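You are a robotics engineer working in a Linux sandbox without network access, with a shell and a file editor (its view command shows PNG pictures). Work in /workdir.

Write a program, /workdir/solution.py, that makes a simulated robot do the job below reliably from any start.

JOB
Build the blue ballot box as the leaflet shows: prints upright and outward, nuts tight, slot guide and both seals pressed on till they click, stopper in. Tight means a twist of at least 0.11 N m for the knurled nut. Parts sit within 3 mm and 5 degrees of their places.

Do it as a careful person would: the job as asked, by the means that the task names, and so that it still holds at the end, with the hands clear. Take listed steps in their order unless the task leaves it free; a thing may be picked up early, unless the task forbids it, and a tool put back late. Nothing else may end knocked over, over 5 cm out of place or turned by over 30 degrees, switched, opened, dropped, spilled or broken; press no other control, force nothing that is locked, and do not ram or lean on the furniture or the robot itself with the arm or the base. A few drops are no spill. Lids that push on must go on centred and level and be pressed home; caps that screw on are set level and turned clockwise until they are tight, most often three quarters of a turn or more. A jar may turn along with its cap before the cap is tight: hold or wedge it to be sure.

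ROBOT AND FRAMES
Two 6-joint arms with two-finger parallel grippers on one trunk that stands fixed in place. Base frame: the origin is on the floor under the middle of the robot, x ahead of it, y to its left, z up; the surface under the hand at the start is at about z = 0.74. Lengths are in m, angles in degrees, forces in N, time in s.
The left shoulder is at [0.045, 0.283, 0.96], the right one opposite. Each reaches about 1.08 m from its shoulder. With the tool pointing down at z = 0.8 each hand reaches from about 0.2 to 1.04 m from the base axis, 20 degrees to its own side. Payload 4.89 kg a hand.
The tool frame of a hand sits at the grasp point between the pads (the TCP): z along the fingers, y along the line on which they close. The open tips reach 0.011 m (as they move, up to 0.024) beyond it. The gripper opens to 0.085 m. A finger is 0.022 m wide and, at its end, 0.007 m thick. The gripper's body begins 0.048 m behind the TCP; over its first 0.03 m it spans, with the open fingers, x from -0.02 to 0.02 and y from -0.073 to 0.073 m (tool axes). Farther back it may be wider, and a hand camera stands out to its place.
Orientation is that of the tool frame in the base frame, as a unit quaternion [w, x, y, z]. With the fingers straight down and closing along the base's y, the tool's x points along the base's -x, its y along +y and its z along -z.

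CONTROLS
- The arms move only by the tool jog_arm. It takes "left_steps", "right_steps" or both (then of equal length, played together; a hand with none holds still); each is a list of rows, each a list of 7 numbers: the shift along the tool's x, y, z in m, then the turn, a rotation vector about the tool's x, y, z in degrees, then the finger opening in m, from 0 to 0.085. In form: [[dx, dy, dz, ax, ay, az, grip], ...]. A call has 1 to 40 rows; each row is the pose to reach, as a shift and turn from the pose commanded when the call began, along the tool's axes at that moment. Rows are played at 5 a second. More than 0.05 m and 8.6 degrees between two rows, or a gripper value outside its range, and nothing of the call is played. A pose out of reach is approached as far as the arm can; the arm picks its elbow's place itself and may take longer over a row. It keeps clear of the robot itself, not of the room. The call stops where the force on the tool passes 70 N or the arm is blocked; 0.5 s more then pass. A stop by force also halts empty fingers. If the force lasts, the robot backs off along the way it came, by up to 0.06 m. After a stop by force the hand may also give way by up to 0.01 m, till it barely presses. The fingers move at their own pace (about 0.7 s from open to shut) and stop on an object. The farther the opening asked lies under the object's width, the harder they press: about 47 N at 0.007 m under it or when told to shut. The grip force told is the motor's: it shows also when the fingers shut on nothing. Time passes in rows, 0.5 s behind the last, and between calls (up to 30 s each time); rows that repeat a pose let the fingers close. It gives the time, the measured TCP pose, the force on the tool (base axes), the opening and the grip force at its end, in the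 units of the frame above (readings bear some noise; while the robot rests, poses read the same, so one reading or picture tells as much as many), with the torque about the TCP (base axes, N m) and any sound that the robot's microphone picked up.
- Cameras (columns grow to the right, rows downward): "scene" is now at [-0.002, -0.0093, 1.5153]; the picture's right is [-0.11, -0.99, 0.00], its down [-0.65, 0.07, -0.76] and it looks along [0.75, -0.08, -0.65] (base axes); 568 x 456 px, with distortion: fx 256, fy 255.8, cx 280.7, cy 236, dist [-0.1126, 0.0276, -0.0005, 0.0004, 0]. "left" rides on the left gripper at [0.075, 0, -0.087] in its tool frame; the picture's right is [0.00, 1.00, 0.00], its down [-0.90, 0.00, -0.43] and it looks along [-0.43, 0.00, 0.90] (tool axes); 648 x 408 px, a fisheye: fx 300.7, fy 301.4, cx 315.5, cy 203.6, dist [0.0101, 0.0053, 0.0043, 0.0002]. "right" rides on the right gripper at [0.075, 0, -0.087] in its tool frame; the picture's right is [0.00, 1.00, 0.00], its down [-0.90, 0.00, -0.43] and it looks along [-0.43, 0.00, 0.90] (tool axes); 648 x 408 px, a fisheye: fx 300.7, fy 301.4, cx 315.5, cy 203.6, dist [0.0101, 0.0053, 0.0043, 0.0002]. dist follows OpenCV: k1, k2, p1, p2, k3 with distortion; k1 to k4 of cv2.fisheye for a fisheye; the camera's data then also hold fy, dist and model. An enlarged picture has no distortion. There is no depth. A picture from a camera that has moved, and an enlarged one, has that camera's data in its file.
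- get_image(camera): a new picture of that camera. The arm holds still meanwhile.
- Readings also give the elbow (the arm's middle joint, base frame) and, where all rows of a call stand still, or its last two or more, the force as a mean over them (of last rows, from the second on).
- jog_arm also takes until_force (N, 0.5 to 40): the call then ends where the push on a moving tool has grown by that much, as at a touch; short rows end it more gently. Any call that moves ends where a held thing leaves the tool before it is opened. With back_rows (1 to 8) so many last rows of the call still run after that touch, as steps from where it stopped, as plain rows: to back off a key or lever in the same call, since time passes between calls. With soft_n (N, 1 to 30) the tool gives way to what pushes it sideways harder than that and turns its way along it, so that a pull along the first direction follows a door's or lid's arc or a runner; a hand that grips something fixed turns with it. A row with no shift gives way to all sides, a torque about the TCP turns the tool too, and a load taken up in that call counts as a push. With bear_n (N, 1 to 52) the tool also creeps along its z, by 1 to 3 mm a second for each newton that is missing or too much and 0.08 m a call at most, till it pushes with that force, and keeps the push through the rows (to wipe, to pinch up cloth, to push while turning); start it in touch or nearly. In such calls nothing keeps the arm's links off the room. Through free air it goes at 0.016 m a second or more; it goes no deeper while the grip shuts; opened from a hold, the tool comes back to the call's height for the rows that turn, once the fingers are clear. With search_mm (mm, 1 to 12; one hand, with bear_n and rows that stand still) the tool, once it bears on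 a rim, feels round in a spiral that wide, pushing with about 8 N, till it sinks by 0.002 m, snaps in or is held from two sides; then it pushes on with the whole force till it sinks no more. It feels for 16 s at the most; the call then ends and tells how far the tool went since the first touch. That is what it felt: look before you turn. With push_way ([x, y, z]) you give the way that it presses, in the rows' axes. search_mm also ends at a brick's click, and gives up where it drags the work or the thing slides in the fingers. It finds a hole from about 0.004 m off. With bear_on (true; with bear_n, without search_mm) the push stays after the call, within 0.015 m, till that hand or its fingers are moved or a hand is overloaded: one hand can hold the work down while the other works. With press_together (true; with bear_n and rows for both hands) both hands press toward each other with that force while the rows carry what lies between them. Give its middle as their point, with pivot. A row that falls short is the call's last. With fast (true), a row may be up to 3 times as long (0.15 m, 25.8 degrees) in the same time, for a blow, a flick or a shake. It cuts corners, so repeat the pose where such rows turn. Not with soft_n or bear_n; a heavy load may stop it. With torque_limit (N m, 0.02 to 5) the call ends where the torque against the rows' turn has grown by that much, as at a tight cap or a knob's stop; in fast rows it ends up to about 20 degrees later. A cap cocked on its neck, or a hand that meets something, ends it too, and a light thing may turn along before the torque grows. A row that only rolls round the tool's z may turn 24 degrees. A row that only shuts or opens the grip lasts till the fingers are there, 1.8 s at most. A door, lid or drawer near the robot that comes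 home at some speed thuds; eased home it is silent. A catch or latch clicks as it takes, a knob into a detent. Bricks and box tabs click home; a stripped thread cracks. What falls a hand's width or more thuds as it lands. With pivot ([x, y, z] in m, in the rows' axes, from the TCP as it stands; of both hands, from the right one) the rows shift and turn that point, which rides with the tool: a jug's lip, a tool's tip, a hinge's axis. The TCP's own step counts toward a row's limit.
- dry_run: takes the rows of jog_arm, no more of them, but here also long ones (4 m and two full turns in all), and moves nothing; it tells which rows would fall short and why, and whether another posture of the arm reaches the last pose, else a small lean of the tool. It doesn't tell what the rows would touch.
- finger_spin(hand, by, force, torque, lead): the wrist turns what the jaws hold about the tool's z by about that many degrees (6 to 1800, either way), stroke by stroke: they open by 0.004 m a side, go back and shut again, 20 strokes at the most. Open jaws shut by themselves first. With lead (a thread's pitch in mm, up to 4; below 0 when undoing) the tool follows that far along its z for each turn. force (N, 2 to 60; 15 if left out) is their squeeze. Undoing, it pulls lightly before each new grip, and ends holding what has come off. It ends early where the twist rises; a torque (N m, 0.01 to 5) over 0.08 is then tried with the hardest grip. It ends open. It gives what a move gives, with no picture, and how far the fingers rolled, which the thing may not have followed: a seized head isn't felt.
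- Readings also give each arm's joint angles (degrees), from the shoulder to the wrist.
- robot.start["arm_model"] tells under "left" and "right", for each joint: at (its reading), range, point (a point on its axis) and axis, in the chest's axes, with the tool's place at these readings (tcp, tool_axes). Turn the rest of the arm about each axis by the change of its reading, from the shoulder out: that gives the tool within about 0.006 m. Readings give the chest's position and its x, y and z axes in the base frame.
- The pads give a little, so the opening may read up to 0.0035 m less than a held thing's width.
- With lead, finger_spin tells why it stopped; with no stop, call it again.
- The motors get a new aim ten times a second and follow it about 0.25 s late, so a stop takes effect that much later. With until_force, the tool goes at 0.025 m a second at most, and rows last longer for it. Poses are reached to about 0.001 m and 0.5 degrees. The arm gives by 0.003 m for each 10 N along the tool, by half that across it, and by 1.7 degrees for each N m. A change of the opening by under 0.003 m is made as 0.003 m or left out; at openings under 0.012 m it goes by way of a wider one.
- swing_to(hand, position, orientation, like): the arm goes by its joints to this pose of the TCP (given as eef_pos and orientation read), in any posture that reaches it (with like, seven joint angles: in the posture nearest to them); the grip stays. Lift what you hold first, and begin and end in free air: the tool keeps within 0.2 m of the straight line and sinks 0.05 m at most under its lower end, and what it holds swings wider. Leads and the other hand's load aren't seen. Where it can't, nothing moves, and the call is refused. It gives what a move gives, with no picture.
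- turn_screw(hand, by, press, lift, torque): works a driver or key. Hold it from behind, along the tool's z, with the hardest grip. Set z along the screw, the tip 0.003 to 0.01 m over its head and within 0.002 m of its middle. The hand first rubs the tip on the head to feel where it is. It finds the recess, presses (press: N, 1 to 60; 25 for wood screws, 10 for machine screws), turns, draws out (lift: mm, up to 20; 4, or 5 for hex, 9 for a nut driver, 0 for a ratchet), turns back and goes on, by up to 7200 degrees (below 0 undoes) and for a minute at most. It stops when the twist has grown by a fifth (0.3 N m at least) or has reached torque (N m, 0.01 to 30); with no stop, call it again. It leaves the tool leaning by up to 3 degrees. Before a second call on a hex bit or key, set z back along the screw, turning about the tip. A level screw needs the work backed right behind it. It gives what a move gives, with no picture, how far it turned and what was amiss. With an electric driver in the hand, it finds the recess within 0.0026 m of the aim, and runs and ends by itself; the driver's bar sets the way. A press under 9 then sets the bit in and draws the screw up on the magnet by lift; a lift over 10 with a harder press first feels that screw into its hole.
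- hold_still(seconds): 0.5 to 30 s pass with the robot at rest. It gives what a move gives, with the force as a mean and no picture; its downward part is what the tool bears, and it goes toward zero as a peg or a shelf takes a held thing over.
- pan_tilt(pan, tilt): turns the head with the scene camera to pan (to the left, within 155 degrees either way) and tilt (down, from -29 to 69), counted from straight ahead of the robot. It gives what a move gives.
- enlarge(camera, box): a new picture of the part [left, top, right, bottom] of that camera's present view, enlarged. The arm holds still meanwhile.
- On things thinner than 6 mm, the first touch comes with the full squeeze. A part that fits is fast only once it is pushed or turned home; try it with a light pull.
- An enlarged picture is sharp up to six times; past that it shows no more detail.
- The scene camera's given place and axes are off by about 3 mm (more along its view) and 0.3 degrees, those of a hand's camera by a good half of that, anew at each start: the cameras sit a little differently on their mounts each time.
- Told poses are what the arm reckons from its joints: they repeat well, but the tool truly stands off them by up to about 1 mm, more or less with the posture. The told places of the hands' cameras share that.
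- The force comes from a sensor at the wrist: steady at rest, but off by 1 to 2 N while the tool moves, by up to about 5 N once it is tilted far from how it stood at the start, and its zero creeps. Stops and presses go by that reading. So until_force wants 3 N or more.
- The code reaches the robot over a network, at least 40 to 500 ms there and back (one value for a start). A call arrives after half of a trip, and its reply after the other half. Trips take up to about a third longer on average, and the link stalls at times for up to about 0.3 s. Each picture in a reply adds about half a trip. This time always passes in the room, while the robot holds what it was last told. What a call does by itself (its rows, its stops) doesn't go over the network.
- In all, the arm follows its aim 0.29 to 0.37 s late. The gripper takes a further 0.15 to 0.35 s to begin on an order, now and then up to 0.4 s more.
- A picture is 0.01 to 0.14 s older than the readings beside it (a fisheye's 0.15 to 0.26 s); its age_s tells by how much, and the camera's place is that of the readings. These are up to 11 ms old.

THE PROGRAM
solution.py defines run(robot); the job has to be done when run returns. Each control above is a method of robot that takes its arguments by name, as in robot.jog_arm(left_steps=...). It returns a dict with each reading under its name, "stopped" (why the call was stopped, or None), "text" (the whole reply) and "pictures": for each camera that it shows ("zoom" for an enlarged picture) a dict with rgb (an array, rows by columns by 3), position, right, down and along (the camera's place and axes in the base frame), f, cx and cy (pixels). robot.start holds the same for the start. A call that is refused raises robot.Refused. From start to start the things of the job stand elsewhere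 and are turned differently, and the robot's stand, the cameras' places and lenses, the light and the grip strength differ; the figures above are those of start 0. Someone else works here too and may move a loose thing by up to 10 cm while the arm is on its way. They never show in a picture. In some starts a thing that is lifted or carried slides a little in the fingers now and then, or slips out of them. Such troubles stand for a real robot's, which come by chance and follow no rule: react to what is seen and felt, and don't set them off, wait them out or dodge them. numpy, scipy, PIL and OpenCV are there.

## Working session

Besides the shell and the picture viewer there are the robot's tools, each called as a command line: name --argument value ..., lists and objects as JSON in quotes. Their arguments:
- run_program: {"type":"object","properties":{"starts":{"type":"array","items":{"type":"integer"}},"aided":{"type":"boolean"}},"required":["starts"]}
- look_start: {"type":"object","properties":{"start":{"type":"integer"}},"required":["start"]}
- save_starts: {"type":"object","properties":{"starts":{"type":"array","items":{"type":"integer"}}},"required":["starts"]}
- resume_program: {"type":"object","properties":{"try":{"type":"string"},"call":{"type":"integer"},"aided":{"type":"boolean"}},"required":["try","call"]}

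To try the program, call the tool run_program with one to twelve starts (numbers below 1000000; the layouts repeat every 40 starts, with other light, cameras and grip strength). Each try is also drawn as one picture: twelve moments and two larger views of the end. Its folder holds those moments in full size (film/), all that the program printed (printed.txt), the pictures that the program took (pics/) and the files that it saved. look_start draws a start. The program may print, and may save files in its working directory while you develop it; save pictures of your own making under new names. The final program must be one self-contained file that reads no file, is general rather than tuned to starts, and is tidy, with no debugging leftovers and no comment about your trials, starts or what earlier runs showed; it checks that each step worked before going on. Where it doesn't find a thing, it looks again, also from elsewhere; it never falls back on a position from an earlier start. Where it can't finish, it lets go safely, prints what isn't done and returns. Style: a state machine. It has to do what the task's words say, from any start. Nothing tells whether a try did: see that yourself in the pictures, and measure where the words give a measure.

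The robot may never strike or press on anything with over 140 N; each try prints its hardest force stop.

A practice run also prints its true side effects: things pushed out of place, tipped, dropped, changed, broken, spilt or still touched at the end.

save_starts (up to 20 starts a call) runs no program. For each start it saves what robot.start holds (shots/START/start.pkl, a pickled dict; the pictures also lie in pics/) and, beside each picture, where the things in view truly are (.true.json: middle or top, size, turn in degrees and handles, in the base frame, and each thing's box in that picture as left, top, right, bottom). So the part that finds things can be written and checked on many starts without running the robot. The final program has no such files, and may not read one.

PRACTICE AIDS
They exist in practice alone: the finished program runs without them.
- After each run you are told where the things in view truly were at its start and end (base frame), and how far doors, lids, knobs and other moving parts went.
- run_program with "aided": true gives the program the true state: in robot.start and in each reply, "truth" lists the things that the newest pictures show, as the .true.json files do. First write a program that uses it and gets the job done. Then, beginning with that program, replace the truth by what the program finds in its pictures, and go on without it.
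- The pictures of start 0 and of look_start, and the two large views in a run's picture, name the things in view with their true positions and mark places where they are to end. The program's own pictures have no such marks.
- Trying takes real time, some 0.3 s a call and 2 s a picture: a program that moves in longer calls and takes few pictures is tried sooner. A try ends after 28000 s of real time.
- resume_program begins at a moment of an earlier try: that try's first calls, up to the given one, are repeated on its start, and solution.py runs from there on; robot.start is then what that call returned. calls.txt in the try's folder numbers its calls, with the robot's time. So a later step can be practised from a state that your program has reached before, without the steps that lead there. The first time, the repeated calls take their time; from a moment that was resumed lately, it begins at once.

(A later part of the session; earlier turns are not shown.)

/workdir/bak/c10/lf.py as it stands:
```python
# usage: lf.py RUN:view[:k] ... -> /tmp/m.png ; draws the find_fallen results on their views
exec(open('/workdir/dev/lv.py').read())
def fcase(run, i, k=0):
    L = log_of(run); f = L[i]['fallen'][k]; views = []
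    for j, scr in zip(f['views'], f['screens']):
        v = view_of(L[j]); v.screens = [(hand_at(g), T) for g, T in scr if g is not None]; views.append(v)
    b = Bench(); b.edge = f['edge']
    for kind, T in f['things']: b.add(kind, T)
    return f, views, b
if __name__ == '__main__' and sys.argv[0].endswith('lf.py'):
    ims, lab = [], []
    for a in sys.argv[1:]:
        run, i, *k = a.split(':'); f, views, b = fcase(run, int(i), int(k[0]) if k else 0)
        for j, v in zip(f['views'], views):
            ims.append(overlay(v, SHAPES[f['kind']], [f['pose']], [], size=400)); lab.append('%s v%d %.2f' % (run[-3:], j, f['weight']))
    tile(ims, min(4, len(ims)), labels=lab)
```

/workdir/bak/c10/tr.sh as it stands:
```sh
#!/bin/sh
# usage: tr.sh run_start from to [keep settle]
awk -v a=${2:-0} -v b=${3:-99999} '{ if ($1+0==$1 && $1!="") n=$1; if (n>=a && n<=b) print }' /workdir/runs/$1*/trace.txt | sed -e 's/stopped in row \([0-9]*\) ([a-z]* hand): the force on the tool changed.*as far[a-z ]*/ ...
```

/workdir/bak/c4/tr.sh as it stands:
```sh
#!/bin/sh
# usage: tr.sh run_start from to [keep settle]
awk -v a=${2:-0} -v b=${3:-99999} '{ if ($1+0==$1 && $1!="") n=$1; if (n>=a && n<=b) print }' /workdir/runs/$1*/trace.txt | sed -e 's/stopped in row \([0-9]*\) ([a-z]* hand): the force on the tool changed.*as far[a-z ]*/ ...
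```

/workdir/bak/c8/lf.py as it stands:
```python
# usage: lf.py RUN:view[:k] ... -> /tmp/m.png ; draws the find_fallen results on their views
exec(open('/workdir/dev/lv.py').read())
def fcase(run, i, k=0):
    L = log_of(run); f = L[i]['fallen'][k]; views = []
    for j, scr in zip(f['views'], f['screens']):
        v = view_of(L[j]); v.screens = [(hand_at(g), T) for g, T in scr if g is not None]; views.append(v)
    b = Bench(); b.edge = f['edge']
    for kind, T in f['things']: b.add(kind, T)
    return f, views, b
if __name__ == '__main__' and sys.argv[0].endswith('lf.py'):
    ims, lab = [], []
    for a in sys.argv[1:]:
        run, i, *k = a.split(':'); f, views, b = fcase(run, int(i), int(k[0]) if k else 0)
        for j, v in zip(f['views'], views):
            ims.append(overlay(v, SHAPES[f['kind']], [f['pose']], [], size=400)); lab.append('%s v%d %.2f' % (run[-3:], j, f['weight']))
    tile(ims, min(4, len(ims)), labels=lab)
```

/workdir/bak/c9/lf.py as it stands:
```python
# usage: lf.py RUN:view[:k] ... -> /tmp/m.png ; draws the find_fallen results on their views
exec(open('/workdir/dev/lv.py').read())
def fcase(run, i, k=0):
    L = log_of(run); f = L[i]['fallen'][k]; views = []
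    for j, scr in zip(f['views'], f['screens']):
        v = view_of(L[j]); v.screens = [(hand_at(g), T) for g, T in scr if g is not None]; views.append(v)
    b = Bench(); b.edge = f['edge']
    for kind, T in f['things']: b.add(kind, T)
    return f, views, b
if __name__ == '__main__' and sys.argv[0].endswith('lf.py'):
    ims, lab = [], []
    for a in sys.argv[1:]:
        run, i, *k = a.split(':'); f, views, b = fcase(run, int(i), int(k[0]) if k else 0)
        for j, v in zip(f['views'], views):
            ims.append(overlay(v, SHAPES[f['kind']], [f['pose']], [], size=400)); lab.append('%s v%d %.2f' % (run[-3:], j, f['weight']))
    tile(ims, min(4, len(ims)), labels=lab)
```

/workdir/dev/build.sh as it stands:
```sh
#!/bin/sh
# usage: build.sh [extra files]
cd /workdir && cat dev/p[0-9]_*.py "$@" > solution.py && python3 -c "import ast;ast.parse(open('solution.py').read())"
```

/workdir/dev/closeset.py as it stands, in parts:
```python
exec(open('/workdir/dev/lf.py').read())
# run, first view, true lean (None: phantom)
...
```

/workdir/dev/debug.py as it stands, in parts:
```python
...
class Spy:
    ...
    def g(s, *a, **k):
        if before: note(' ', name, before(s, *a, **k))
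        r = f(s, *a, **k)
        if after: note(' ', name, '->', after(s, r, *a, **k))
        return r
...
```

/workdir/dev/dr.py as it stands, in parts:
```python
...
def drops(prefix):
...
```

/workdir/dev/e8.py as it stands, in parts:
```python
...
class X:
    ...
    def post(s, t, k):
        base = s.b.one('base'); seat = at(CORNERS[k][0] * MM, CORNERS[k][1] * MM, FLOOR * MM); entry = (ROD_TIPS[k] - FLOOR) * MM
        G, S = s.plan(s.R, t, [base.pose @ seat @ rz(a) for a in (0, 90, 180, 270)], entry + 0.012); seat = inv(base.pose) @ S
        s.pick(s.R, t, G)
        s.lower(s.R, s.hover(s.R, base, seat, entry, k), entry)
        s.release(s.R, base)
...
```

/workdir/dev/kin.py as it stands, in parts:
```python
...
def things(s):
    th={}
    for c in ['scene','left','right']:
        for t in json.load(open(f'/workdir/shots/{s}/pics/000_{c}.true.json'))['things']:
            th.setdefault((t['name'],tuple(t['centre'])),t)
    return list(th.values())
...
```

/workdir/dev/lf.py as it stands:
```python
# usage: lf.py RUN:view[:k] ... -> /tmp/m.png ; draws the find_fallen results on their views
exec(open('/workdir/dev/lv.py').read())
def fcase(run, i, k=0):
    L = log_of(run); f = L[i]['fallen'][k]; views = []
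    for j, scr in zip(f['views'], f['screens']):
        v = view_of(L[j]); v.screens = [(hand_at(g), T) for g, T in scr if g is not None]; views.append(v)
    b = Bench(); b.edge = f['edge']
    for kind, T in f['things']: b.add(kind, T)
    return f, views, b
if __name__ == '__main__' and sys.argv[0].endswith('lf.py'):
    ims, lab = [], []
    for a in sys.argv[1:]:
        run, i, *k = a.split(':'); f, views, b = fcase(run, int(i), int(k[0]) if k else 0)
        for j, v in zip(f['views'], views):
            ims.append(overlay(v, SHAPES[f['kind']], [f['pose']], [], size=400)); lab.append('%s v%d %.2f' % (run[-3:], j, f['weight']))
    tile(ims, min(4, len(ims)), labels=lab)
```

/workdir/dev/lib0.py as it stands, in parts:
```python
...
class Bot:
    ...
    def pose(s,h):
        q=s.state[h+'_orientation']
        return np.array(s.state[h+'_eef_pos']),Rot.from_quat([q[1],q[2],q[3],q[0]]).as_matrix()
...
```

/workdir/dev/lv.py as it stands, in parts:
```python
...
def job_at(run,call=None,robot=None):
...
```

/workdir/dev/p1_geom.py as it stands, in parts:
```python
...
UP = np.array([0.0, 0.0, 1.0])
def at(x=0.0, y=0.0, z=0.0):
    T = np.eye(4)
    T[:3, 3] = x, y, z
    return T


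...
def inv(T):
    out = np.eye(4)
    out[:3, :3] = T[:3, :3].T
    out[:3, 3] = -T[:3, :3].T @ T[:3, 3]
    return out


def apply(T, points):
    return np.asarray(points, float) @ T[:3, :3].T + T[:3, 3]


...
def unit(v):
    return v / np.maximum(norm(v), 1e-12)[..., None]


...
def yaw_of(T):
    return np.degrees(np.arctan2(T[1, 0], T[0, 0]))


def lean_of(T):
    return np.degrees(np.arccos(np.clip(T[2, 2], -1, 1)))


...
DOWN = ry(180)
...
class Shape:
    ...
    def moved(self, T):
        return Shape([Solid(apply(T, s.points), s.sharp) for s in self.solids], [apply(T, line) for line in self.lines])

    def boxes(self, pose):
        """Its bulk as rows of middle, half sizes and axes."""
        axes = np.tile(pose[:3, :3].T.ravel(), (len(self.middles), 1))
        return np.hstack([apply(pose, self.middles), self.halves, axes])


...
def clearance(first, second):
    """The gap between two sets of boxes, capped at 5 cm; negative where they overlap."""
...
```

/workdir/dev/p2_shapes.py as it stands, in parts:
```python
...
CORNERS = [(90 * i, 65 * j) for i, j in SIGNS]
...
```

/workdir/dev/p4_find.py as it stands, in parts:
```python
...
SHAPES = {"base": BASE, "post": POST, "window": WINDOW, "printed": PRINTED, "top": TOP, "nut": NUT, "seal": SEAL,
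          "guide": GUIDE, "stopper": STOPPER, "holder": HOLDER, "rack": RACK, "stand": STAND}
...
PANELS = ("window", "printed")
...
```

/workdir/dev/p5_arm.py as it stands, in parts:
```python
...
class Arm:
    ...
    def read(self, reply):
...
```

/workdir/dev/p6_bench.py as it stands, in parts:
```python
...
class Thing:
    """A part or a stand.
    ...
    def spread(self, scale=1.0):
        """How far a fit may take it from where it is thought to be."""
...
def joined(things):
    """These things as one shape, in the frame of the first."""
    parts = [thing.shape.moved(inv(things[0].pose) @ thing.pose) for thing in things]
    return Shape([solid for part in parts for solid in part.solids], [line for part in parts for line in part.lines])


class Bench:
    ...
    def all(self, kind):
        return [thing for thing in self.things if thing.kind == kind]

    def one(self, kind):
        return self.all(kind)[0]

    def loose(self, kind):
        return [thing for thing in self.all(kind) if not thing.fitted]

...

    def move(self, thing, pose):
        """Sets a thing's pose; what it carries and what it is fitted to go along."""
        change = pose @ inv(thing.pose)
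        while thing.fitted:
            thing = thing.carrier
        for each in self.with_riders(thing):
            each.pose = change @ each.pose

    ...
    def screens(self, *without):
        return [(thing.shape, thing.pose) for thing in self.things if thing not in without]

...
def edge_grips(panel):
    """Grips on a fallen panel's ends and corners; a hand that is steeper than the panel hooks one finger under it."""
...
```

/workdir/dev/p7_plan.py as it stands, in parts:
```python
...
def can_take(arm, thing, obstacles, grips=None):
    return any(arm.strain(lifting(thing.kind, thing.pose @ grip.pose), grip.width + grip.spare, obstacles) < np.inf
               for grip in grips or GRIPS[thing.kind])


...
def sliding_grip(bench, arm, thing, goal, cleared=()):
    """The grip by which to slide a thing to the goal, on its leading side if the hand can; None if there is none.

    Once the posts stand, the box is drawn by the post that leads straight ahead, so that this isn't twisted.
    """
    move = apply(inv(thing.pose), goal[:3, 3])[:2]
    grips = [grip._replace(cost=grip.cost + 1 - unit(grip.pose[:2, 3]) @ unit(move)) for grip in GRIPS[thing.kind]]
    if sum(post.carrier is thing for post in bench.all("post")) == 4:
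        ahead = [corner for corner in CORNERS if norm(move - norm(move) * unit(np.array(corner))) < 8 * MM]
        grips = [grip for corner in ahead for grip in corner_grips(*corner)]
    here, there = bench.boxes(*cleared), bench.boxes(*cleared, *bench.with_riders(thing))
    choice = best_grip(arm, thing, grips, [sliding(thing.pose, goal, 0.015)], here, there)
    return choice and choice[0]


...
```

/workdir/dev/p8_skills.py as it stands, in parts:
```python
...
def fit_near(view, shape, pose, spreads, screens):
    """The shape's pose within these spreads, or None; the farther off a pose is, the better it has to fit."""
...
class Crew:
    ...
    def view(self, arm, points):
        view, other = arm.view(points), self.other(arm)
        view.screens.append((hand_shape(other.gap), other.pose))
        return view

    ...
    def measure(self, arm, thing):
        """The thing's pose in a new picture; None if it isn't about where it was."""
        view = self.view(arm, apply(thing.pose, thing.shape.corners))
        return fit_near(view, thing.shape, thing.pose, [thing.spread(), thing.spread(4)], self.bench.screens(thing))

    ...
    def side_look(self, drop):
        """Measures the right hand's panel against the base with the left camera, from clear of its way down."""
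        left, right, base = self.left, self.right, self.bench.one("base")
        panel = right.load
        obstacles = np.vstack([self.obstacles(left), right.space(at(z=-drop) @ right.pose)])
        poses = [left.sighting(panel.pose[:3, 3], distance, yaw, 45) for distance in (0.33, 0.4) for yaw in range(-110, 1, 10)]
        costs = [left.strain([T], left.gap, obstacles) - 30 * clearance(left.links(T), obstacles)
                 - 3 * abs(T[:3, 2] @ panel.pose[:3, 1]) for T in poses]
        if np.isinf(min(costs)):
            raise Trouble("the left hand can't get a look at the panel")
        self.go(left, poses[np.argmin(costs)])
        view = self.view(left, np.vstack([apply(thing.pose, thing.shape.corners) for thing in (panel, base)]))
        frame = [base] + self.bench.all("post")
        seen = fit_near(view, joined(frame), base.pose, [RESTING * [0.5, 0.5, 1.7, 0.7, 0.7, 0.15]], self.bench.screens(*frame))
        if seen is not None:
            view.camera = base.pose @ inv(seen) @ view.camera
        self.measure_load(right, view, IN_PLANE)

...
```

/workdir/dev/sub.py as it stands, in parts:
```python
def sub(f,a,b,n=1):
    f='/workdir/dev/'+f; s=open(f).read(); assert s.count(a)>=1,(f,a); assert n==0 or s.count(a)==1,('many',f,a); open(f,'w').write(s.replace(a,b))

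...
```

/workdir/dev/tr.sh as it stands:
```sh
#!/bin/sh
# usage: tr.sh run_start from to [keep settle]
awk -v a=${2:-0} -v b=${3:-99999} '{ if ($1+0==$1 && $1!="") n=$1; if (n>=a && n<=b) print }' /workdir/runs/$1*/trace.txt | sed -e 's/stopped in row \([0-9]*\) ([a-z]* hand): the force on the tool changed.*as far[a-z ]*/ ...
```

```bash
cd /workdir && python3 - <<'E'
exec(open('/workdir/dev/sub.py').read())
sub('p6_bench.py','''    def move(self, thing, pose):''','''    def with_posts(self, thing):
        return [thing] + [post for post in self.all("post") if post.fitted and post.carrier is thing]

    def move(self, thing, pose):''')
sub('p6_bench.py','''    parts = [thing.shape.moved(inv(things[0].pose) @ thing.pose) for thing in things]
''','''    if len(things) == 1:
        return things[0].shape
    parts = [thing.shape.moved(inv(things[0].pose) @ thing.pose) for thing in things]
''')
sub('p8_skills.py','''        view = self.view(arm, apply(thing.pose, thing.shape.corners))
        return fit_near(view, thing.shape, thing.pose, [thing.spread(), thing.spread(4)], self.bench.screens(thing))''','''        view, frame = self.view(arm, apply(thing.pose, thing.shape.corners)), self.bench.with_posts(thing)
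        return fit_near(view, joined(frame), thing.pose, [thing.spread(), thing.spread(4)], self.bench.screens(*frame))''')
sub('p8_skills.py','''        frame = [base] + self.bench.all("post")
''','''        frame = self.bench.with_posts(base)
''')
sub('p7_plan.py','''    if sum(post.carrier is thing for post in bench.all("post")) == 4:''','''    if len(bench.with_posts(thing)) > len(CORNERS):''')
E
dev/build.sh; cat dev/fakedrop.py dev/fd.sh dev/showdrops.py dev/exp_drop.py dev/drops.py dev/want1.py dev/want2.py dev/layouts.py
```

```text
"""Offline check of righting: a part lies at a random place in some attitude."""
import sys; args=sys.argv[1:]; sys.argv=['x']
exec(open('/workdir/dev/fake.py').read().replace("__name__ == '__main__'","False"))
def case(n,kind,att):
    r = Fake(n); job = Job(r); b = job.builder = B(r); b.notes = []; r.arms = dict(left=b.left, right=b.right)
    b.scan(SPOTS); bench = job.bench = b.bench = bench_of(n); bench.edge = float(np.clip(bench.one('holder').pose[0, 3] - 0.11, 0.55, 0.64)); bench.fence()
    rng=np.random.default_rng(n+int(lean_of(att))); base=bench.one('base'); base.pose=base_place(bench,b.right,job.seats)
    for t in small_parts(bench):
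        if clearance(t.boxes(),FINISHED.boxes(base.pose))<0.01: bench.things.remove(t)
    for seat in job.seats:
        if seat.kind==kind or (seat.kind=='nut' and kind!='post'): break
        t=bench.loose(seat.kind)[0]; t.pose=seat.poses(bench)[0]; t.fitted=True; t.carrier=base
    for t in bench.loose(kind): bench.things.remove(t)
    while True:
        c=base.pose[:2,3]+(rng.uniform([-.14,-.05],[.1,.35]) if kind=='post' else rng.uniform([-.17,-.3],[.13,.15]))
        g=bench.ground(kind,c[None])
        if not len(g) or c[0]<bench.edge+0.02: continue
        P=at(*g[0])@at(z=2e-4)@rz(rng.uniform(0,360))@resting(SHAPES[kind],att)
        if clearance(SHAPES[kind].boxes(P),bench.boxes())>0: break
    t=bench.add(kind,P); seat=next(s for s in job.seats if s.kind==kind); t0=time.process_time()
    if kind=='stopper': bench.add('guide',bench.one('top').pose@site(0,-32,-3)); bench.things.remove(bench.one('guide')) if len(bench.all('guide'))>1 else 0
    room=clearance(SHAPES[kind].boxes(P)[:1],FINISHED.boxes(base.pose))
    try: b.fetch(seat); b.align(b.right,seat); res='ok'
    except Trouble as e: res='FAIL '+str(e)
    print(n,kind,round(lean_of(att)),np.round(apply(inv(base.pose),g[0])*1000).astype(int),'x %.2f y %.2f'%tuple(c),res,'cpu',int(time.process_time()-t0),*b.notes,flush=True)
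for n in range(int(args[1]),int(args[2])):
    for kind in args[0].split(','):
        for att in ATTITUDES[kind][1:]+ATTITUDES[kind][:1]*(kind in ROUND):
            if not (kind=='guide' and abs(att[2,0])>0.9): case(n,kind,att)
cd /workdir; export OMP_NUM_THREADS=1
(timeout 550 python3 dev/fakedrop.py $1 $2 $3 > /tmp/a.txt 2>&1 & timeout 550 python3 dev/fakedrop.py $1 $3 $4 > /tmp/b.txt 2>&1; wait); cat /tmp/a.txt /tmp/b.txt | awk '{k=$2" "$3; n[k]++; if ($0 ~ / ok /) o[k]++} END{for (k in n) print k, o[k]+0"/"n[k]}' | sort | tr '\n' ';'; echo; grep -v " ok " /tmp/a.txt /tmp/b.txt | grep -v "stopper 180" | grep -v "guide 47" | cut -c12-130 | head -30
exec(open('/workdir/dev/dr.py').read())
kinds=sys.argv[2].split(','); a,b=int(sys.argv[3]),int(sys.argv[4]); ims=[];lab=[]
D=[d for d in drops(sys.argv[1]) if d['kind'] in kinds and d['views']]
print(len(D))
for d in D[a:b]:
    v=view_of(log_of(d['run'])[d['views'][0]]); im=np.clip(v.rgb[...,::-1]*1.3,0,255).astype(np.uint8)
    if d['true']:
        u=v.project(np.array(d['true']['centre'])); cv2.circle(im,tuple(int(x) for x in u.clip(-1e4,1e4)),40,(0,255,0),2)
    ims.append(cv2.resize(im,(500,500*im.shape[0]//im.shape[1]),interpolation=cv2.INTER_AREA)); lab.append('%s %s v%d'%(d['run'][9:],d['kind'],d['views'][0]))
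    print(lab[-1],v.rgb.shape,round(v.pixel(v.on_level(v.centre,TABLE))*1000,2),d['true'] and (d['true']['tilt'],d['true']['centre']))
tile(ims,4,labels=lab)

def collect(job, spy, arm, thing, out):
    b = job.builder; point = thing.pose[:3, 3] * [1, 1, 0] + UP * TABLE; point[0] = max(point[0], job.bench.edge + 0.08)
    job.bench.things.remove(thing); b.draw_back(arm); arm.grip = WIDE; b.park(b.other(arm)); ids = []; truth = {}
    for yaw, tilt in ((0, 60 * (point[0] - 0.8)), (-60, 25), (35, 25)):
        try: b.go(arm, arm.within_reach(arm.sighting(point, 0.38, yaw * arm.side, tilt)))
        except Trouble as t: note('no view', t); continue
        v = b.view(arm, point + np.array([(0.15 * i, 0.17 * j, 0) for i, j in SIGNS])); ids.append(v.index)
        for t in spy.last.get('truth', []) or []: truth[(t['name'], tuple(t['centre']))] = t
    out.append(dict(kind=thing.kind, at=thing.pose, views=ids, truth=list(truth.values()), cp=checkpoint(job, spy)))
def run(robot):
    spy = Spy(robot); SPY[:] = [spy]; job = Job(spy); b = job.builder; out = []
    seed = int(abs(robot.start['right_eef_pos'][1]) * 1e4); DROP['rng'] = rng = random.Random(seed)
    def until(test):
        while job.state not in (State.END, State.GIVE_UP) and not test(): job.state = job.step()
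    def drop(seat):
        DROP['want'] = lambda arm: True
        try:
            b.fetch(seat); note('carried', seat.kind)
            if seat.kind not in PANELS: b.go(b.right, at(z=seat.hover) @ job.bench.one('base').pose @ (seat.pose if seat.host == 'base' else site(0, -32, 120)) @ inv(b.right.hold))
        except (Trouble, robot.Refused) as t:
            note('TROUBLE', t)
            if 'left the fingers' in str(t): collect(job, spy, b.left if seat.kind in PANELS else b.right, t.missed, out)
            else:
                for arm in (b.left, b.right): b.draw_back(arm)
        DROP['want'] = lambda arm: False
    try:
        until(lambda: job.state is State.POSTS)
        k = rng.choice([0, 0, 1, 1, 2, 2]) if seed % 4 else -1
        if k < 0:
            for seat in job.seats[:3]: drop(seat)
        else:
            until(lambda: job.state is State.PANELS and sum(s.done for s in job.seats) >= 4 + k)
            for seat in job.seats[4 + k:8]: drop(seat)
        for seat in job.seats[9:12] + job.seats[13:]:
            if job.bench.loose(seat.kind) and lean_of(job.bench.loose(seat.kind)[0].pose) < 45:
                if seat.kind in ('guide', 'stopper'): seat.host, seat.pose = 'base', site(0, -32, 120)
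                drop(seat)
    except Exception:
        traceback.print_exc(); note(traceback.format_exc())
    finally:
        pickle.dump(LOG, open('log.pkl', 'wb')); pickle.dump(out, open('drops.pkl', 'wb'))
        open('trace.txt', 'w').write('\n'.join(TRACE) + '\n'); open('texts.txt', 'w').write('\n'.join(spy.texts))

# ---- development only: lets chosen parts fall on their way
import random
DROP = dict(want=lambda arm: False, rng=random.Random(1), armed=None)
_pick, _travel = Builder.pick, Arm.travel
def _armed_pick(s, arm, things, ways):
    way = _pick(s, arm, things, ways)
    DROP['armed'] = arm if way and DROP['want'](arm) else None
    return way
def _dropping_travel(s, stops):
    if DROP['armed'] is not s or not s.load: return _travel(s, stops)
    DROP['armed'] = None
    path, last = [], s.aim
    for stop in stops:
        if apart(last, stop) > MM or angle_between(last, stop) > 0.5: path += [s.within_reach(T) for T in s.line(last, stop)] + [stop]
        last = stop
    path = path + [last] * 2
    k = min(len(path) - 2, 17, DROP['rng'].choice([2, 3, 3, 4, 5, 7, 9, 11, 14]))
    rows = [[*map(float, T[:3, 3]), *map(float, rotvec_of(T)), float(s.grip if i < k else min(WIDE, s.gap + 0.012))] for i, T in enumerate(inv(s.aim) @ T for T in path[:k + 2])]
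    s.read(s.robot.jog_arm(**{s.name + '_steps': rows})); s.aim = s.pose
    note('DROPPED', s.load.kind, 'row', k, 'of', len(path), show(s.load.pose))
    if s.load.kind in PANELS or s.load.kind == 'top': s.play([s.aim] * 3)
    s.fingers(0.0); s.check_load()
Builder.pick, Arm.travel = _armed_pick, _dropping_travel

_run = run
def run(robot):
    seed = int(abs(robot.start['right_eef_pos'][1]) * 1e4); DROP['rng'] = rng = random.Random(seed + 7)
    plan = {'post': rng.choice([0, 1, 2, 3, 9, 9]), 'nut': rng.choice([0, 1, 2, 3]), 'seal': rng.choice([0, 1, 1]), 'guide': rng.choice([0, 9]), 'stopper': rng.choice([0, 9])}
    count = collections.Counter()
    def want(arm):
        kind = arm.load.kind; count[kind] += 1
        return plan.get(kind, 99) == count[kind] - 1
    DROP['want'] = want
    _run(robot)

_run, _pass = run, Builder.pass_panel
def run(robot):
    seed = int(abs(robot.start['right_eef_pos'][1]) * 1e4); DROP['rng'] = rng = random.Random(seed + 11)
    which, hand, count = rng.choice([0, 1, 2, 2, 3, 3]), rng.choice(['left', 'right', 'right']), collections.Counter()
    def want(arm):
        if arm.load.kind not in PANELS: return False
        count[arm.name] += 1
        return arm.name == hand and count[arm.name] - 1 == which
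    def passing(s, kind):
        _pass(s, kind)
        if want(s.right): DROP['armed'] = s.right
    DROP['want'], Builder.pass_panel = want, passing
    _run(robot)
STOP_AT = 'TOP'
exec(open('/workdir/dev/tools.py').read())
KINDS={'ballot box base':'base','ballot box top plate':'top','corner post':'post','knurled nut':'nut','printed panel':'printed','red seal':'seal','slot guide':'guide','slot stopper':'stopper','window panel':'window'}
def start_of(s): return pickle.load(open(f'/workdir/shots/{s%40}/start.pkl','rb'))
def bench_of(s):
    b=Bench(); b.edge=0.58; T=things(s)
    for t in sorted(T,key=lambda t:t['centre'][0]):
        k=KINDS[t['name']]; P=at(t['centre'][0],t['centre'][1],t['foot_top_z'][0])@rz(t['yaw'])
        if k=='stopper' and t['tilt']>45: P=at(*t['centre'][:2],TABLE+0.009)@rz(t['yaw'])@rx(90)@at(z=-0.014)
        if k=='stopper' and 0.745<t['foot_top_z'][0]: b.add(k,P,b.add('stand',at(z=-0.007)@P))
        else: b.add(k,P)
    pans=b.all('window')+b.all('printed'); c=np.mean([p.pose[:3,3] for p in pans],0)
    rack=b.add('rack',at(c[0],c[1],TABLE)@rz(yaw_of(pans[0].pose)))
    for p,sl in zip(pans,RACK_SLOTS): p.carrier=rack; p.pose=rack.pose@sl
    f=np.array([p.pose[:3,3] for p in b.all('post')]); w=np.linalg.svd(f-f.mean(0))[2][0]
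    h=b.add('holder',at(*f.mean(0)[:2],TABLE)@rz(np.degrees(np.arctan2(w[1],w[0]))))
    for p in b.all('post'): p.carrier=h
    return b
```

```bash
cd /workdir && export OMP_NUM_THREADS=1; cat dev/dr.py; python3 dev/showdrops.py 025 window,printed 0 24; python3 -c "
import cv2; im=cv2.imread('/tmp/m.png'); cv2.imwrite('/tmp/m.png',cv2.resize(im,None,fx=0.62,fy=0.62,interpolation=cv2.INTER_AREA))"; for d in runs/027_* runs/032_*; do echo "$(basename $d) $(tail -2 $d/printed.txt | head -1 | cut -c1-60) | $(grep -E 'hunt ->' $d/trace.txt | head -1 | cut -c22-) tows $(grep -c '  tow ' $d/trace.txt)"; done
```

```text
exec(open('/workdir/dev/lv.py').read())
import glob
def bench_from(blob):
    S=pickle.loads(zlib.decompress(blob)); b=Bench(); b.__dict__.update(S['bench'],things=[]); th=lambda i: None if i is None else b.things[i]
    for d in S['things']: t=b.add(d['kind'],d['pose']); t.__dict__.update(d,shape=t.shape)
    for t in b.things: t.carrier,t.haunts=th(t.carrier),[]
    return b
def drops(prefix):
    for f in sorted(glob.glob('/workdir/runs/%s*/drops.pkl'%prefix)):
        run=f.split('/')[-2]; seen=[]
        for d in pickle.load(open(f,'rb')):
            b=bench_from(d['cp']); d['run']=run; d['bench']=b
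            T=[t for t in d['truth'] if KINDS.get(t['name'])==d['kind']]
            known=[apply(t.pose,t.shape.corners).mean(0) for t in b.all(d['kind'])]+seen
            T=[t for t in T if all(norm(np.array(t['centre'])-c)>0.012 for c in known) and t['centre'][2]>0.7]
            d['true']=T[0] if T else None; d['others']=list(seen)
            if T: seen.append(np.array(T[0]['centre']))
            yield d
25
10 window v32 (648, 648, 3) 0.74 None
10 window v36 (648, 648, 3) 0.78 (93, [0.671, 0.195, 0.762])
10 printed v40 (648, 648, 3) 0.76 (105, [0.657, 0.145, 0.76])
11 window v38 (648, 648, 3) 0.74 None
11 printed v42 (648, 648, 3) 0.73 (98, [0.619, 0.18, 0.746])
11 printed v46 (648, 648, 3) 0.74 (98, [0.621, 0.087, 0.749])
027_start106 cv2.error: OpenCV(4.12.0) /io/opencv/modules/imgproc/src/img |  0.8401 -0.0383 0.7501 yaw 43.14 lean 89.93 tows 0
027_start116 The ballot box is built. |  0.7311 0.0413 0.7505 yaw -152.47 lean 89.88 tows 0
027_start122 cv2.error: OpenCV(4.12.0) /io/opencv/modules/imgproc/src/img |  1.0433 -0.5908 0.7397 yaw -98.93 lean 0.20 tows 0
027_start140 Not done: 2 x printed, 1 x top, 4 x nut, 2 x seal, 1 x guide |  0.6578 -0.1160 0.7514 yaw 76.78 lean 0.53 tows 0
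027_start141 Not done: 4 x post, 2 x window, 2 x printed, 1 x top, 4 x nu |  tows 0
027_start142 Not done: 2 x seal, 1 x guide, 1 x stopper |  0.7508 -0.2713 0.7399 yaw 0.00 lean 0.03 tows 0
027_start143 Not done: 1 x window, 2 x printed, 1 x top, 4 x nut, 2 x sea |  0.8222 -0.1591 0.7607 yaw -94.14 lean 85.24 tows 0
027_start144 Not done: 4 x post, 2 x window, 2 x printed, 1 x top, 4 x nu |  0.7163 -0.1008 0.7493 yaw 11.08 lean 0.22 tows 0
027_start145 The ballot box is built. |  0.9788 -0.5657 0.7399 yaw -9.81 lean 0.25 tows 0
027_start158 Not done: 1 x post, 2 x window, 2 x printed, 1 x top, 4 x nu |  0.6416 0.1768 0.7513 yaw 96.77 lean 0.73 tows 0
032_start1015 Not done: 1 x printed, 1 x top, 4 x nut, 2 x seal, 1 x guide |  0.8816 -0.2803 0.7425 yaw -1.62 lean 90.19 tows 9
032_start1016 Not done: 1 x printed, 1 x top, 4 x nut, 2 x seal, 1 x guide |  0.9951 -0.4778 0.7380 yaw -157.31 lean 90.18 tows 9
032_start1017 Not done: 1 x printed, 1 x top, 4 x nut, 2 x seal, 1 x guide |  0.9834 -0.3762 0.7331 yaw 92.61 lean 86.05 tows 11
032_start1019 Not done: 2 x printed, 1 x top, 4 x nut, 2 x seal, 1 x guide |  0.7647 -0.2050 0.7604 yaw -88.10 lean 84.39 tows 10
032_start1020 PANELS: the window has left the fingers |  0.6935 0.0102 0.7562 yaw -90.84 lean 10.82 tows 0
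032_start1021 Not done: 1 x window, 2 x printed, 1 x top, 4 x nut, 2 x sea |  0.7475 -0.2205 0.7508 yaw 105.82 lean 0.34 tows 3
032_start1022 Not done: 1 x printed, 1 x top, 4 x nut, 2 x seal, 1 x guide |  0.9456 -0.3920 0.7415 yaw 84.03 lean 89.89 tows 16
032_start1023 PANELS: the printed has been moved |  0.8391 0.1098 0.7869 yaw 93.94 lean 108.95 tows 0
032_start1025 Not done: 1 x printed, 1 x top, 4 x nut, 2 x seal, 1 x guide |  0.9350 -0.6122 0.7371 yaw 163.73 lean 87.50 tows 7
032_start1026 PANELS: the left hand has no free way |  0.7078 0.1142 0.7522 yaw -147.34 lean 94.85 tows 0Traceback (most recent call last):
  File "/workdir/dev/showdrops.py", line 6, in <module>
    v=view_of(log_of(d['run'])[d['views'][0]]); im=np.clip(v.rgb[...,::-1]*1.3,0,255).astype(np.uint8)
              ~~~~~~~~~~~~~~~~^^^^^^^^^^^^^^^
IndexError: list index out of range
```

View /tmp/m.png

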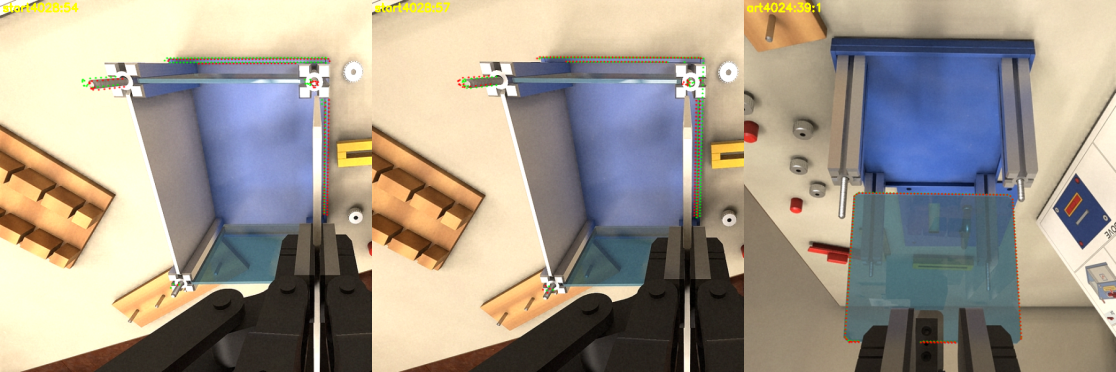

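```bash
cd /workdir && export OMP_NUM_THREADS=1; cat > /tmp/d1.py <<'E'
import sys; sys.argv=['x']; exec(open('/workdir/dev/dr.py').read())
cnt=collections.Counter()
for d in drops('025'):
    cnt[d['kind'],bool(d['true'])]+=1
    if d['kind'] in PANELS:
        b=d['bench']; t=d['true']
        print(d['run'][9:],d['kind'],'from',np.round(apply(d['at'],SHAPES[d['kind']].middle),3),'edge %.2f'%b.edge,'holder',np.round(b.one('holder').pose[:2,3],2),'rack',np.round(b.one('rack').pose[:2,3],2),t and (t['tilt'],t['centre']))
    fl=[(t['name'],t['centre']) for t in d['truth'] if t['centre'][2]<0.7]
    if fl: print('   floor',d['run'],fl)
print(cnt)
E
python3 /tmp/d1.py; for r in 034_start2018 035_start3004; do n=$(grep -m1 "has left the fingers" runs/$r/trace.txt | awk '{print $1}'); dev/tr.sh $r $n $((n+50)) | grep -E "left the|hunt ->|tow|stand_by|pinch" | head -6; done
```

```text
10 window from [0.687 0.055 0.95 ] edge 0.59 holder [0.7  0.09] rack [0.88 0.07] None
   floor 025_start10 [('window panel', [0.305, 0.283, 0.001])]
10 window from [0.746 0.059 0.916] edge 0.59 holder [0.7  0.09] rack [0.88 0.07] (93, [0.671, 0.195, 0.762])
   floor 025_start10 [('window panel', [0.305, 0.283, 0.001])]
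10 printed from [0.718 0.055 0.94 ] edge 0.59 holder [0.7  0.09] rack [0.88 0.07] (105, [0.657, 0.145, 0.76])
   floor 025_start10 [('window panel', [0.305, 0.283, 0.001])]
   floor 025_start10 [('window panel', [0.305, 0.283, 0.001])]
   floor 025_start10 [('window panel', [0.305, 0.283, 0.001])]
11 window from [0.69  0.043 0.952] edge 0.59 holder [0.68 0.04] rack [0.85 0.01] None
   floor 025_start11 [('window panel', [0.765, 0.066, 0.001])]
11 printed from [0.66  0.05  0.974] edge 0.59 holder [0.68 0.04] rack [0.85 0.01] (98, [0.619, 0.18, 0.746])
   floor 025_start11 [('window panel', [0.765, 0.066, 0.001])]
11 printed from [0.691 0.044 0.957] edge 0.59 holder [0.68 0.04] rack [0.85 0.01] (98, [0.621, 0.087, 0.749])
   floor 025_start11 [('window panel', [0.765, 0.066, 0.001])]
   floor 025_start11 [('window panel', [0.765, 0.066, 0.001])]
   floor 025_start11 [('window panel', [0.765, 0.066, 0.001])]
   floor 025_start11 [('window panel', [0.765, 0.066, 0.001])]
   floor 025_start11 [('window panel', [0.765, 0.066, 0.001])]
   floor 025_start11 [('window panel', [0.765, 0.066, 0.001])]
12 window from [0.66  0.05  0.975] edge 0.59 holder [0.66 0.11] rack [0.84 0.09] None
   floor 025_start12 [('window panel', [0.365, 0.226, 0.001])]
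12 window from [0.66  0.05  0.974] edge 0.59 holder [0.66 0.11] rack [0.84 0.09] (97, [0.66, 0.247, 0.748])
   floor 025_start12 [('window panel', [0.365, 0.226, 0.001])]
12 printed from [0.726 0.063 0.928] edge 0.59 holder [0.66 0.11] rack [0.84 0.09] (72, [0.727, 0.012, 0.758])
   floor 025_start12 [('window panel', [0.365, 0.226, 0.001])]
12 printed from [0.66  0.051 0.975] edge 0.59 holder [0.66 0.11] rack [0.84 0.09] None
   floor 025_start12 [('window panel', [0.365, 0.226, 0.001]), ('printed panel', [0.245, -0.049, 0.042])]
   floor 025_start12 [('window panel', [0.365, 0.226, 0.001]), ('printed panel', [0.246, -0.049, 0.042])]
   floor 025_start12 [('window panel', [0.365, 0.226, 0.001]), ('printed panel', [0.246, -0.049, 0.042])]
   floor 025_start12 [('window panel', [0.365, 0.226, 0.001]), ('printed panel', [0.246, -0.049, 0.042])]
   floor 025_start12 [('window panel', [0.365, 0.226, 0.001]), ('printed panel', [0.246, -0.049, 0.042]), ('red seal', [0.284, -0.539, 0.008])]
   floor 025_start12 [('window panel', [0.365, 0.226, 0.001]), ('printed panel', [0.247, -0.049, 0.042]), ('red seal', [0.284, -0.539, 0.008])]
   floor 025_start12 [('window panel', [0.365, 0.226, 0.001]), ('printed panel', [0.247, -0.049, 0.042]), ('red seal', [0.284, -0.539, 0.008])]
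   floor 025_start12 [('window panel', [0.365, 0.226, 0.001]), ('printed panel', [0.247, -0.049, 0.041]), ('red seal', [0.284, -0.539, 0.008])]
13 window from [0.662 0.051 0.975] edge 0.64 holder [ 0.7  -0.01] rack [ 0.88 -0.03] None
   floor 025_start13 [('window panel', [0.838, 0.128, 0.001])]
13 printed from [0.695 0.04  0.955] edge 0.64 holder [ 0.7  -0.01] rack [ 0.88 -0.03] None
   floor 025_start13 [('window panel', [0.838, 0.128, 0.001]), ('printed panel', [0.22, -0.092, 0.047])]
13 printed from [0.694 0.042 0.957] edge 0.64 holder [ 0.7  -0.01] rack [ 0.88 -0.03] None
   floor 025_start13 [('window panel', [0.838, 0.128, 0.001]), ('printed panel', [0.22, -0.092, 0.047]), ('printed panel', [0.52, 0.103, 0.001])]
   floor 025_start13 [('window panel', [0.838, 0.128, 0.001]), ('printed panel', [0.22, -0.092, 0.047]), ('printed panel', [0.52, 0.103, 0.001])]
   floor 025_start13 [('window panel', [0.838, 0.128, 0.001]), ('printed panel', [0.22, -0.092, 0.047]), ('printed panel', [0.52, 0.103, 0.001])]
   floor 025_start13 [('window panel', [0.838, 0.128, 0.001]), ('printed panel', [0.22, -0.092, 0.047]), ('printed panel', [0.52, 0.103, 0.001]), ('red seal', [-0.297, -0.301, 0.008])]
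   floor 025_start13 [('window panel', [0.838, 0.128, 0.001]), ('printed panel', [0.22, -0.092, 0.047]), ('printed panel', [0.52, 0.103, 0.001]), ('red seal', [-0.297, -0.301, 0.008])]
   floor 025_start13 [('window panel', [0.838, 0.128, 0.001]), ('printed panel', [0.22, -0.092, 0.047]), ('printed panel', [0.52, 0.103, 0.001]), ('red seal', [-0.297, -0.301, 0.008])]
14 printed from [0.66  0.049 0.975] edge 0.59 holder [0.68 0.15] rack [0.88 0.15] None
   floor 025_start14 [('printed panel', [0.525, 0.391, 0.001])]
14 printed from [0.724 0.08  0.94 ] edge 0.59 holder [0.68 0.15] rack [0.88 0.15] (70, [0.723, 0.15, 0.76])
   floor 025_start14 [('printed panel', [0.525, 0.391, 0.001])]
   floor 025_start14 [('printed panel', [0.525, 0.391, 0.001])]
   floor 025_start14 [('printed panel', [0.525, 0.391, 0.001])]
   floor 025_start14 [('printed panel', [0.525, 0.391, 0.001])]
   floor 025_start14 [('printed panel', [0.525, 0.391, 0.001])]
2 window from [0.691 0.053 0.953] edge 0.64 holder [0.76 0.07] rack [0.89 0.07] None
   floor 025_start2 [('window panel', [0.425, 0.311, 0.001])]
2 printed from [0.723 0.055 0.94 ] edge 0.64 holder [0.76 0.07] rack [0.89 0.07] (96, [0.689, 0.071, 0.747])
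   floor 025_start2 [('window panel', [0.425, 0.311, 0.001])]
2 printed from [0.66  0.05  0.975] edge 0.64 holder [0.76 0.07] rack [0.89 0.07] (84, [0.667, 0.063, 0.748])
   floor 025_start2 [('window panel', [0.425, 0.311, 0.001])]
   floor 025_start2 [('window panel', [0.425, 0.311, 0.001])]
   floor 025_start2 [('window panel', [0.425, 0.311, 0.001])]
   floor 025_start2 [('window panel', [0.425, 0.311, 0.001])]
   floor 025_start2 [('window panel', [0.425, 0.311, 0.001])]
   floor 025_start2 [('window panel', [0.425, 0.311, 0.001])]
   floor 025_start2 [('window panel', [0.425, 0.311, 0.001])]
   floor 025_start2 [('window panel', [0.425, 0.311, 0.001])]
3 printed from [0.659 0.05  0.975] edge 0.59 holder [0.67 0.15] rack [0.88 0.18] (90, [0.714, 0.058, 0.758])
3 printed from [0.659 0.05  0.975] edge 0.59 holder [0.67 0.15] rack [0.88 0.18] (90, [0.654, -0.064, 0.821])
   floor 025_start3 [('printed panel', [0.287, 0.209, 0.001])]
   floor 025_start3 [('printed panel', [0.287, 0.209, 0.001])]
   floor 025_start3 [('printed panel', [0.287, 0.209, 0.001])]
   floor 025_start3 [('printed panel', [0.287, 0.209, 0.001])]
   floor 025_start3 [('printed panel', [0.287, 0.209, 0.001])]
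4 printed from [0.66  0.051 0.975] edge 0.59 holder [0.68 0.07] rack [0.84 0.15] None
   floor 025_start4 [('printed panel', [0.403, 0.119, 0.001])]
4 printed from [0.719 0.07  0.941] edge 0.59 holder [0.68 0.07] rack [0.84 0.15] (88, [0.707, 0.104, 0.773])
   floor 025_start4 [('printed panel', [0.403, 0.119, 0.001])]
   floor 025_start4 [('printed panel', [0.403, 0.119, 0.001])]
   floor 025_start4 [('printed panel', [0.403, 0.119, 0.001])]
   floor 025_start4 [('printed panel', [0.403, 0.119, 0.001])]
   floor 025_start4 [('printed panel', [0.403, 0.119, 0.001])]
   floor 025_start6 [('knurled nut', [-0.047, -0.913, 0.009])]
   floor 025_start6 [('knurled nut', [-0.047, -0.913, 0.009])]
   floor 025_start6 [('knurled nut', [-0.047, -0.913, 0.009])]
   floor 025_start6 [('knurled nut', [-0.047, -0.913, 0.009])]
   floor 025_start6 [('knurled nut', [-0.047, -0.913, 0.009])]
   floor 025_start6 [('knurled nut', [-0.047, -0.913, 0.009])]
   floor 025_start6 [('knurled nut', [-0.047, -0.913, 0.009])]
9 window from [0.685 0.062 0.952] edge 0.59 holder [0.65 0.14] rack [0.83 0.12] None
   floor 025_start9 [('window panel', [0.42, 0.196, 0.001])]
9 printed from [0.686 0.06  0.955] edge 0.59 holder [0.65 0.14] rack [0.83 0.12] (71, [0.699, 0.133, 0.759])
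   floor 025_start9 [('window panel', [0.42, 0.196, 0.001])]
9 printed from [0.756 0.079 0.916] edge 0.59 holder [0.65 0.14] rack [0.83 0.12] (3, [0.776, 0.09, 0.803])
   floor 025_start9 [('window panel', [0.42, 0.196, 0.001])]
   floor 025_start9 [('window panel', [0.42, 0.196, 0.001])]
   floor 025_start9 [('window panel', [0.42, 0.196, 0.001])]
   floor 025_start9 [('window panel', [0.42, 0.196, 0.001])]
   floor 025_start9 [('window panel', [0.42, 0.196, 0.001])]
   floor 025_start9 [('window panel', [0.42, 0.196, 0.001])]
   floor 025_start9 [('window panel', [0.42, 0.196, 0.001])]
   floor 025_start9 [('window panel', [0.42, 0.196, 0.001])]
Counter({('seal', True): 20, ('nut', True): 14, ('nut', False): 14, ('printed', True): 12, ('guide', True): 10, ('post', True): 9, ('stopper', True): 9, ('window', False): 6, ('printed', False): 5, ('seal', False): 4, ('window', True): 2, ('guide', False): 1})
 177 436.2 ! left row 5 (left hand): the held thing left the tool [-0.2 -0.5 1.1] z 0.9881 gap 0.0
 177 436.2 TROUBLE the printed has left the fingers | check_load < arrive < travel < go < present < pass_panel < fetch < fit < fit_next < step
 195 505.9 hunt -> 0.8533 0.1683 0.7733 yaw -74.98 lean 90.20
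 196 526.0 stand_by left printed at 0.8533 0.1683 0.7733 yaw -74.98 lean 90.20 tilt 45 spare 19
 200 536.9 pinch -> gap 0.0140
 209 560.7 pinch -> gap 0.0032
 118 277.4 ! left row 6 (left hand): the held thing left the tool [1.9 -0.8 2.8] z 1.0325 gap 0.0
 118 277.4 TROUBLE the window has left the fingers | check_load < arrive < travel < go < present < pass_panel < fetch < fit < fit_next < step
 131 316.9 hunt -> 0.7298 0.0950 0.7631 yaw 159.18 lean 90.09
 132 331.5 stand_by left window at 0.7298 0.0950 0.7631 yaw 159.18 lean 90.09 tilt 53 spare 11
 136 341.3 pinch -> gap 0.0055
 146 364.4 pinch -> gap 0.0029
```

```bash
cd /workdir && export OMP_NUM_THREADS=1; cat > /tmp/p1.py <<'E'
import sys; sys.argv=['x']; exec(open('/workdir/dev/lf.py').read())
job=job_at('042_start4027',185); b=job.bench; B=job.builder; left=B.left
panel=next(p for p in b.loose('window') if not p.carrier)
for t in b.things: print(t.kind,np.round(t.pose[:3,3],3),round(yaw_of(t.pose)))
print(b.beside,b.behind[:,:6])
obs=b.boxes(panel)
level=unit(np.cross(UP,panel.pose[:3,1])); print(level)
for d in np.arange(-0.06,0.061,0.01):
    there=Thing('window',at(*d*level)@panel.pose)
    ok=[g for g in edge_grips(there) if can_take(left,there,obs,[g])]
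    ok2=[g for g in edge_grips(there) if can_take(B.right,there,obs,[g])]
    print('%.2f'%d,round(clearance(there.boxes(),obs),4),len(ok),len(ok2),[(np.round(g.pose[:3,3]*1000).astype(int).tolist(),round(g.cost,1),round(lean_of(there.pose@g.pose@DOWN))) for g in ok[:4]])
E
python3 /tmp/p1.py
```

```text
base [ 0.782 -0.141  0.74 ] 71
top [ 1.01  -0.481  0.74 ] 18
rack [0.879 0.172 0.74 ] -93
post [ 0.814 -0.248  0.75 ] -19
post [ 0.691 -0.206  0.75 ] -19
post [ 0.873 -0.077  0.75 ] -19
post [ 0.75  -0.035  0.75 ] -19
guide [ 0.641 -0.274  0.74 ] 87
stopper [ 0.744 -0.332  0.74 ] 42
stand [ 0.737 -0.497  0.74 ] 90
seal [ 0.69  -0.261  0.74 ] 90
seal [ 0.677 -0.588  0.74 ] 90
nut [ 0.689 -0.642  0.74 ] 0
nut [ 0.846 -0.32   0.74 ] 0
nut [ 0.644 -0.367  0.74 ] 0
nut [0.771 0.036 0.74 ] 0
window [ 0.811 -0.056  0.75 ] 161
printed [0.897 0.171 0.748] -93
printed [0.933 0.168 0.748] -93
holder [0.663 0.136 0.74 ] 92
window [0.725 0.17  0.742] 86
[[0.841 0.592 0.774 0.25  0.25  0.034 1.    0.    0.    0.    1.    0.    0.    0.    1.   ]] [[1.211  0.5677 0.915  0.15   0.9    0.125 ]
 [1.3252 0.     0.915  0.15   0.9    0.125 ]]
[-0.0662 -0.9978  0.    ]
-0.06 0.001 0 0 []
-0.05 0.001 0 0 []
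-0.04 0.001 0 0 []
-0.03 0.001 4 0 [([57, 13, 108], 2.2, 33), ([57, 13, 108], 2.2, 33), ([61, 15, 112], 3.6, 33), ([61, 15, 112], 3.6, 33)]
-0.02 0.001 4 0 [([57, 13, 108], 2.2, 33), ([57, 13, 108], 2.2, 33), ([61, 15, 112], 3.6, 33), ([61, 15, 112], 3.6, 33)]
-0.01 0.001 0 2 []
0.00 0.001 0 4 []
0.01 0.001 0 3 []
0.02 0.0012 0 2 []
0.03 0.0012 0 2 []
0.04 0.0012 0 2 []
0.05 0.0012 0 2 []
0.06 0.0012 0 0 []
```

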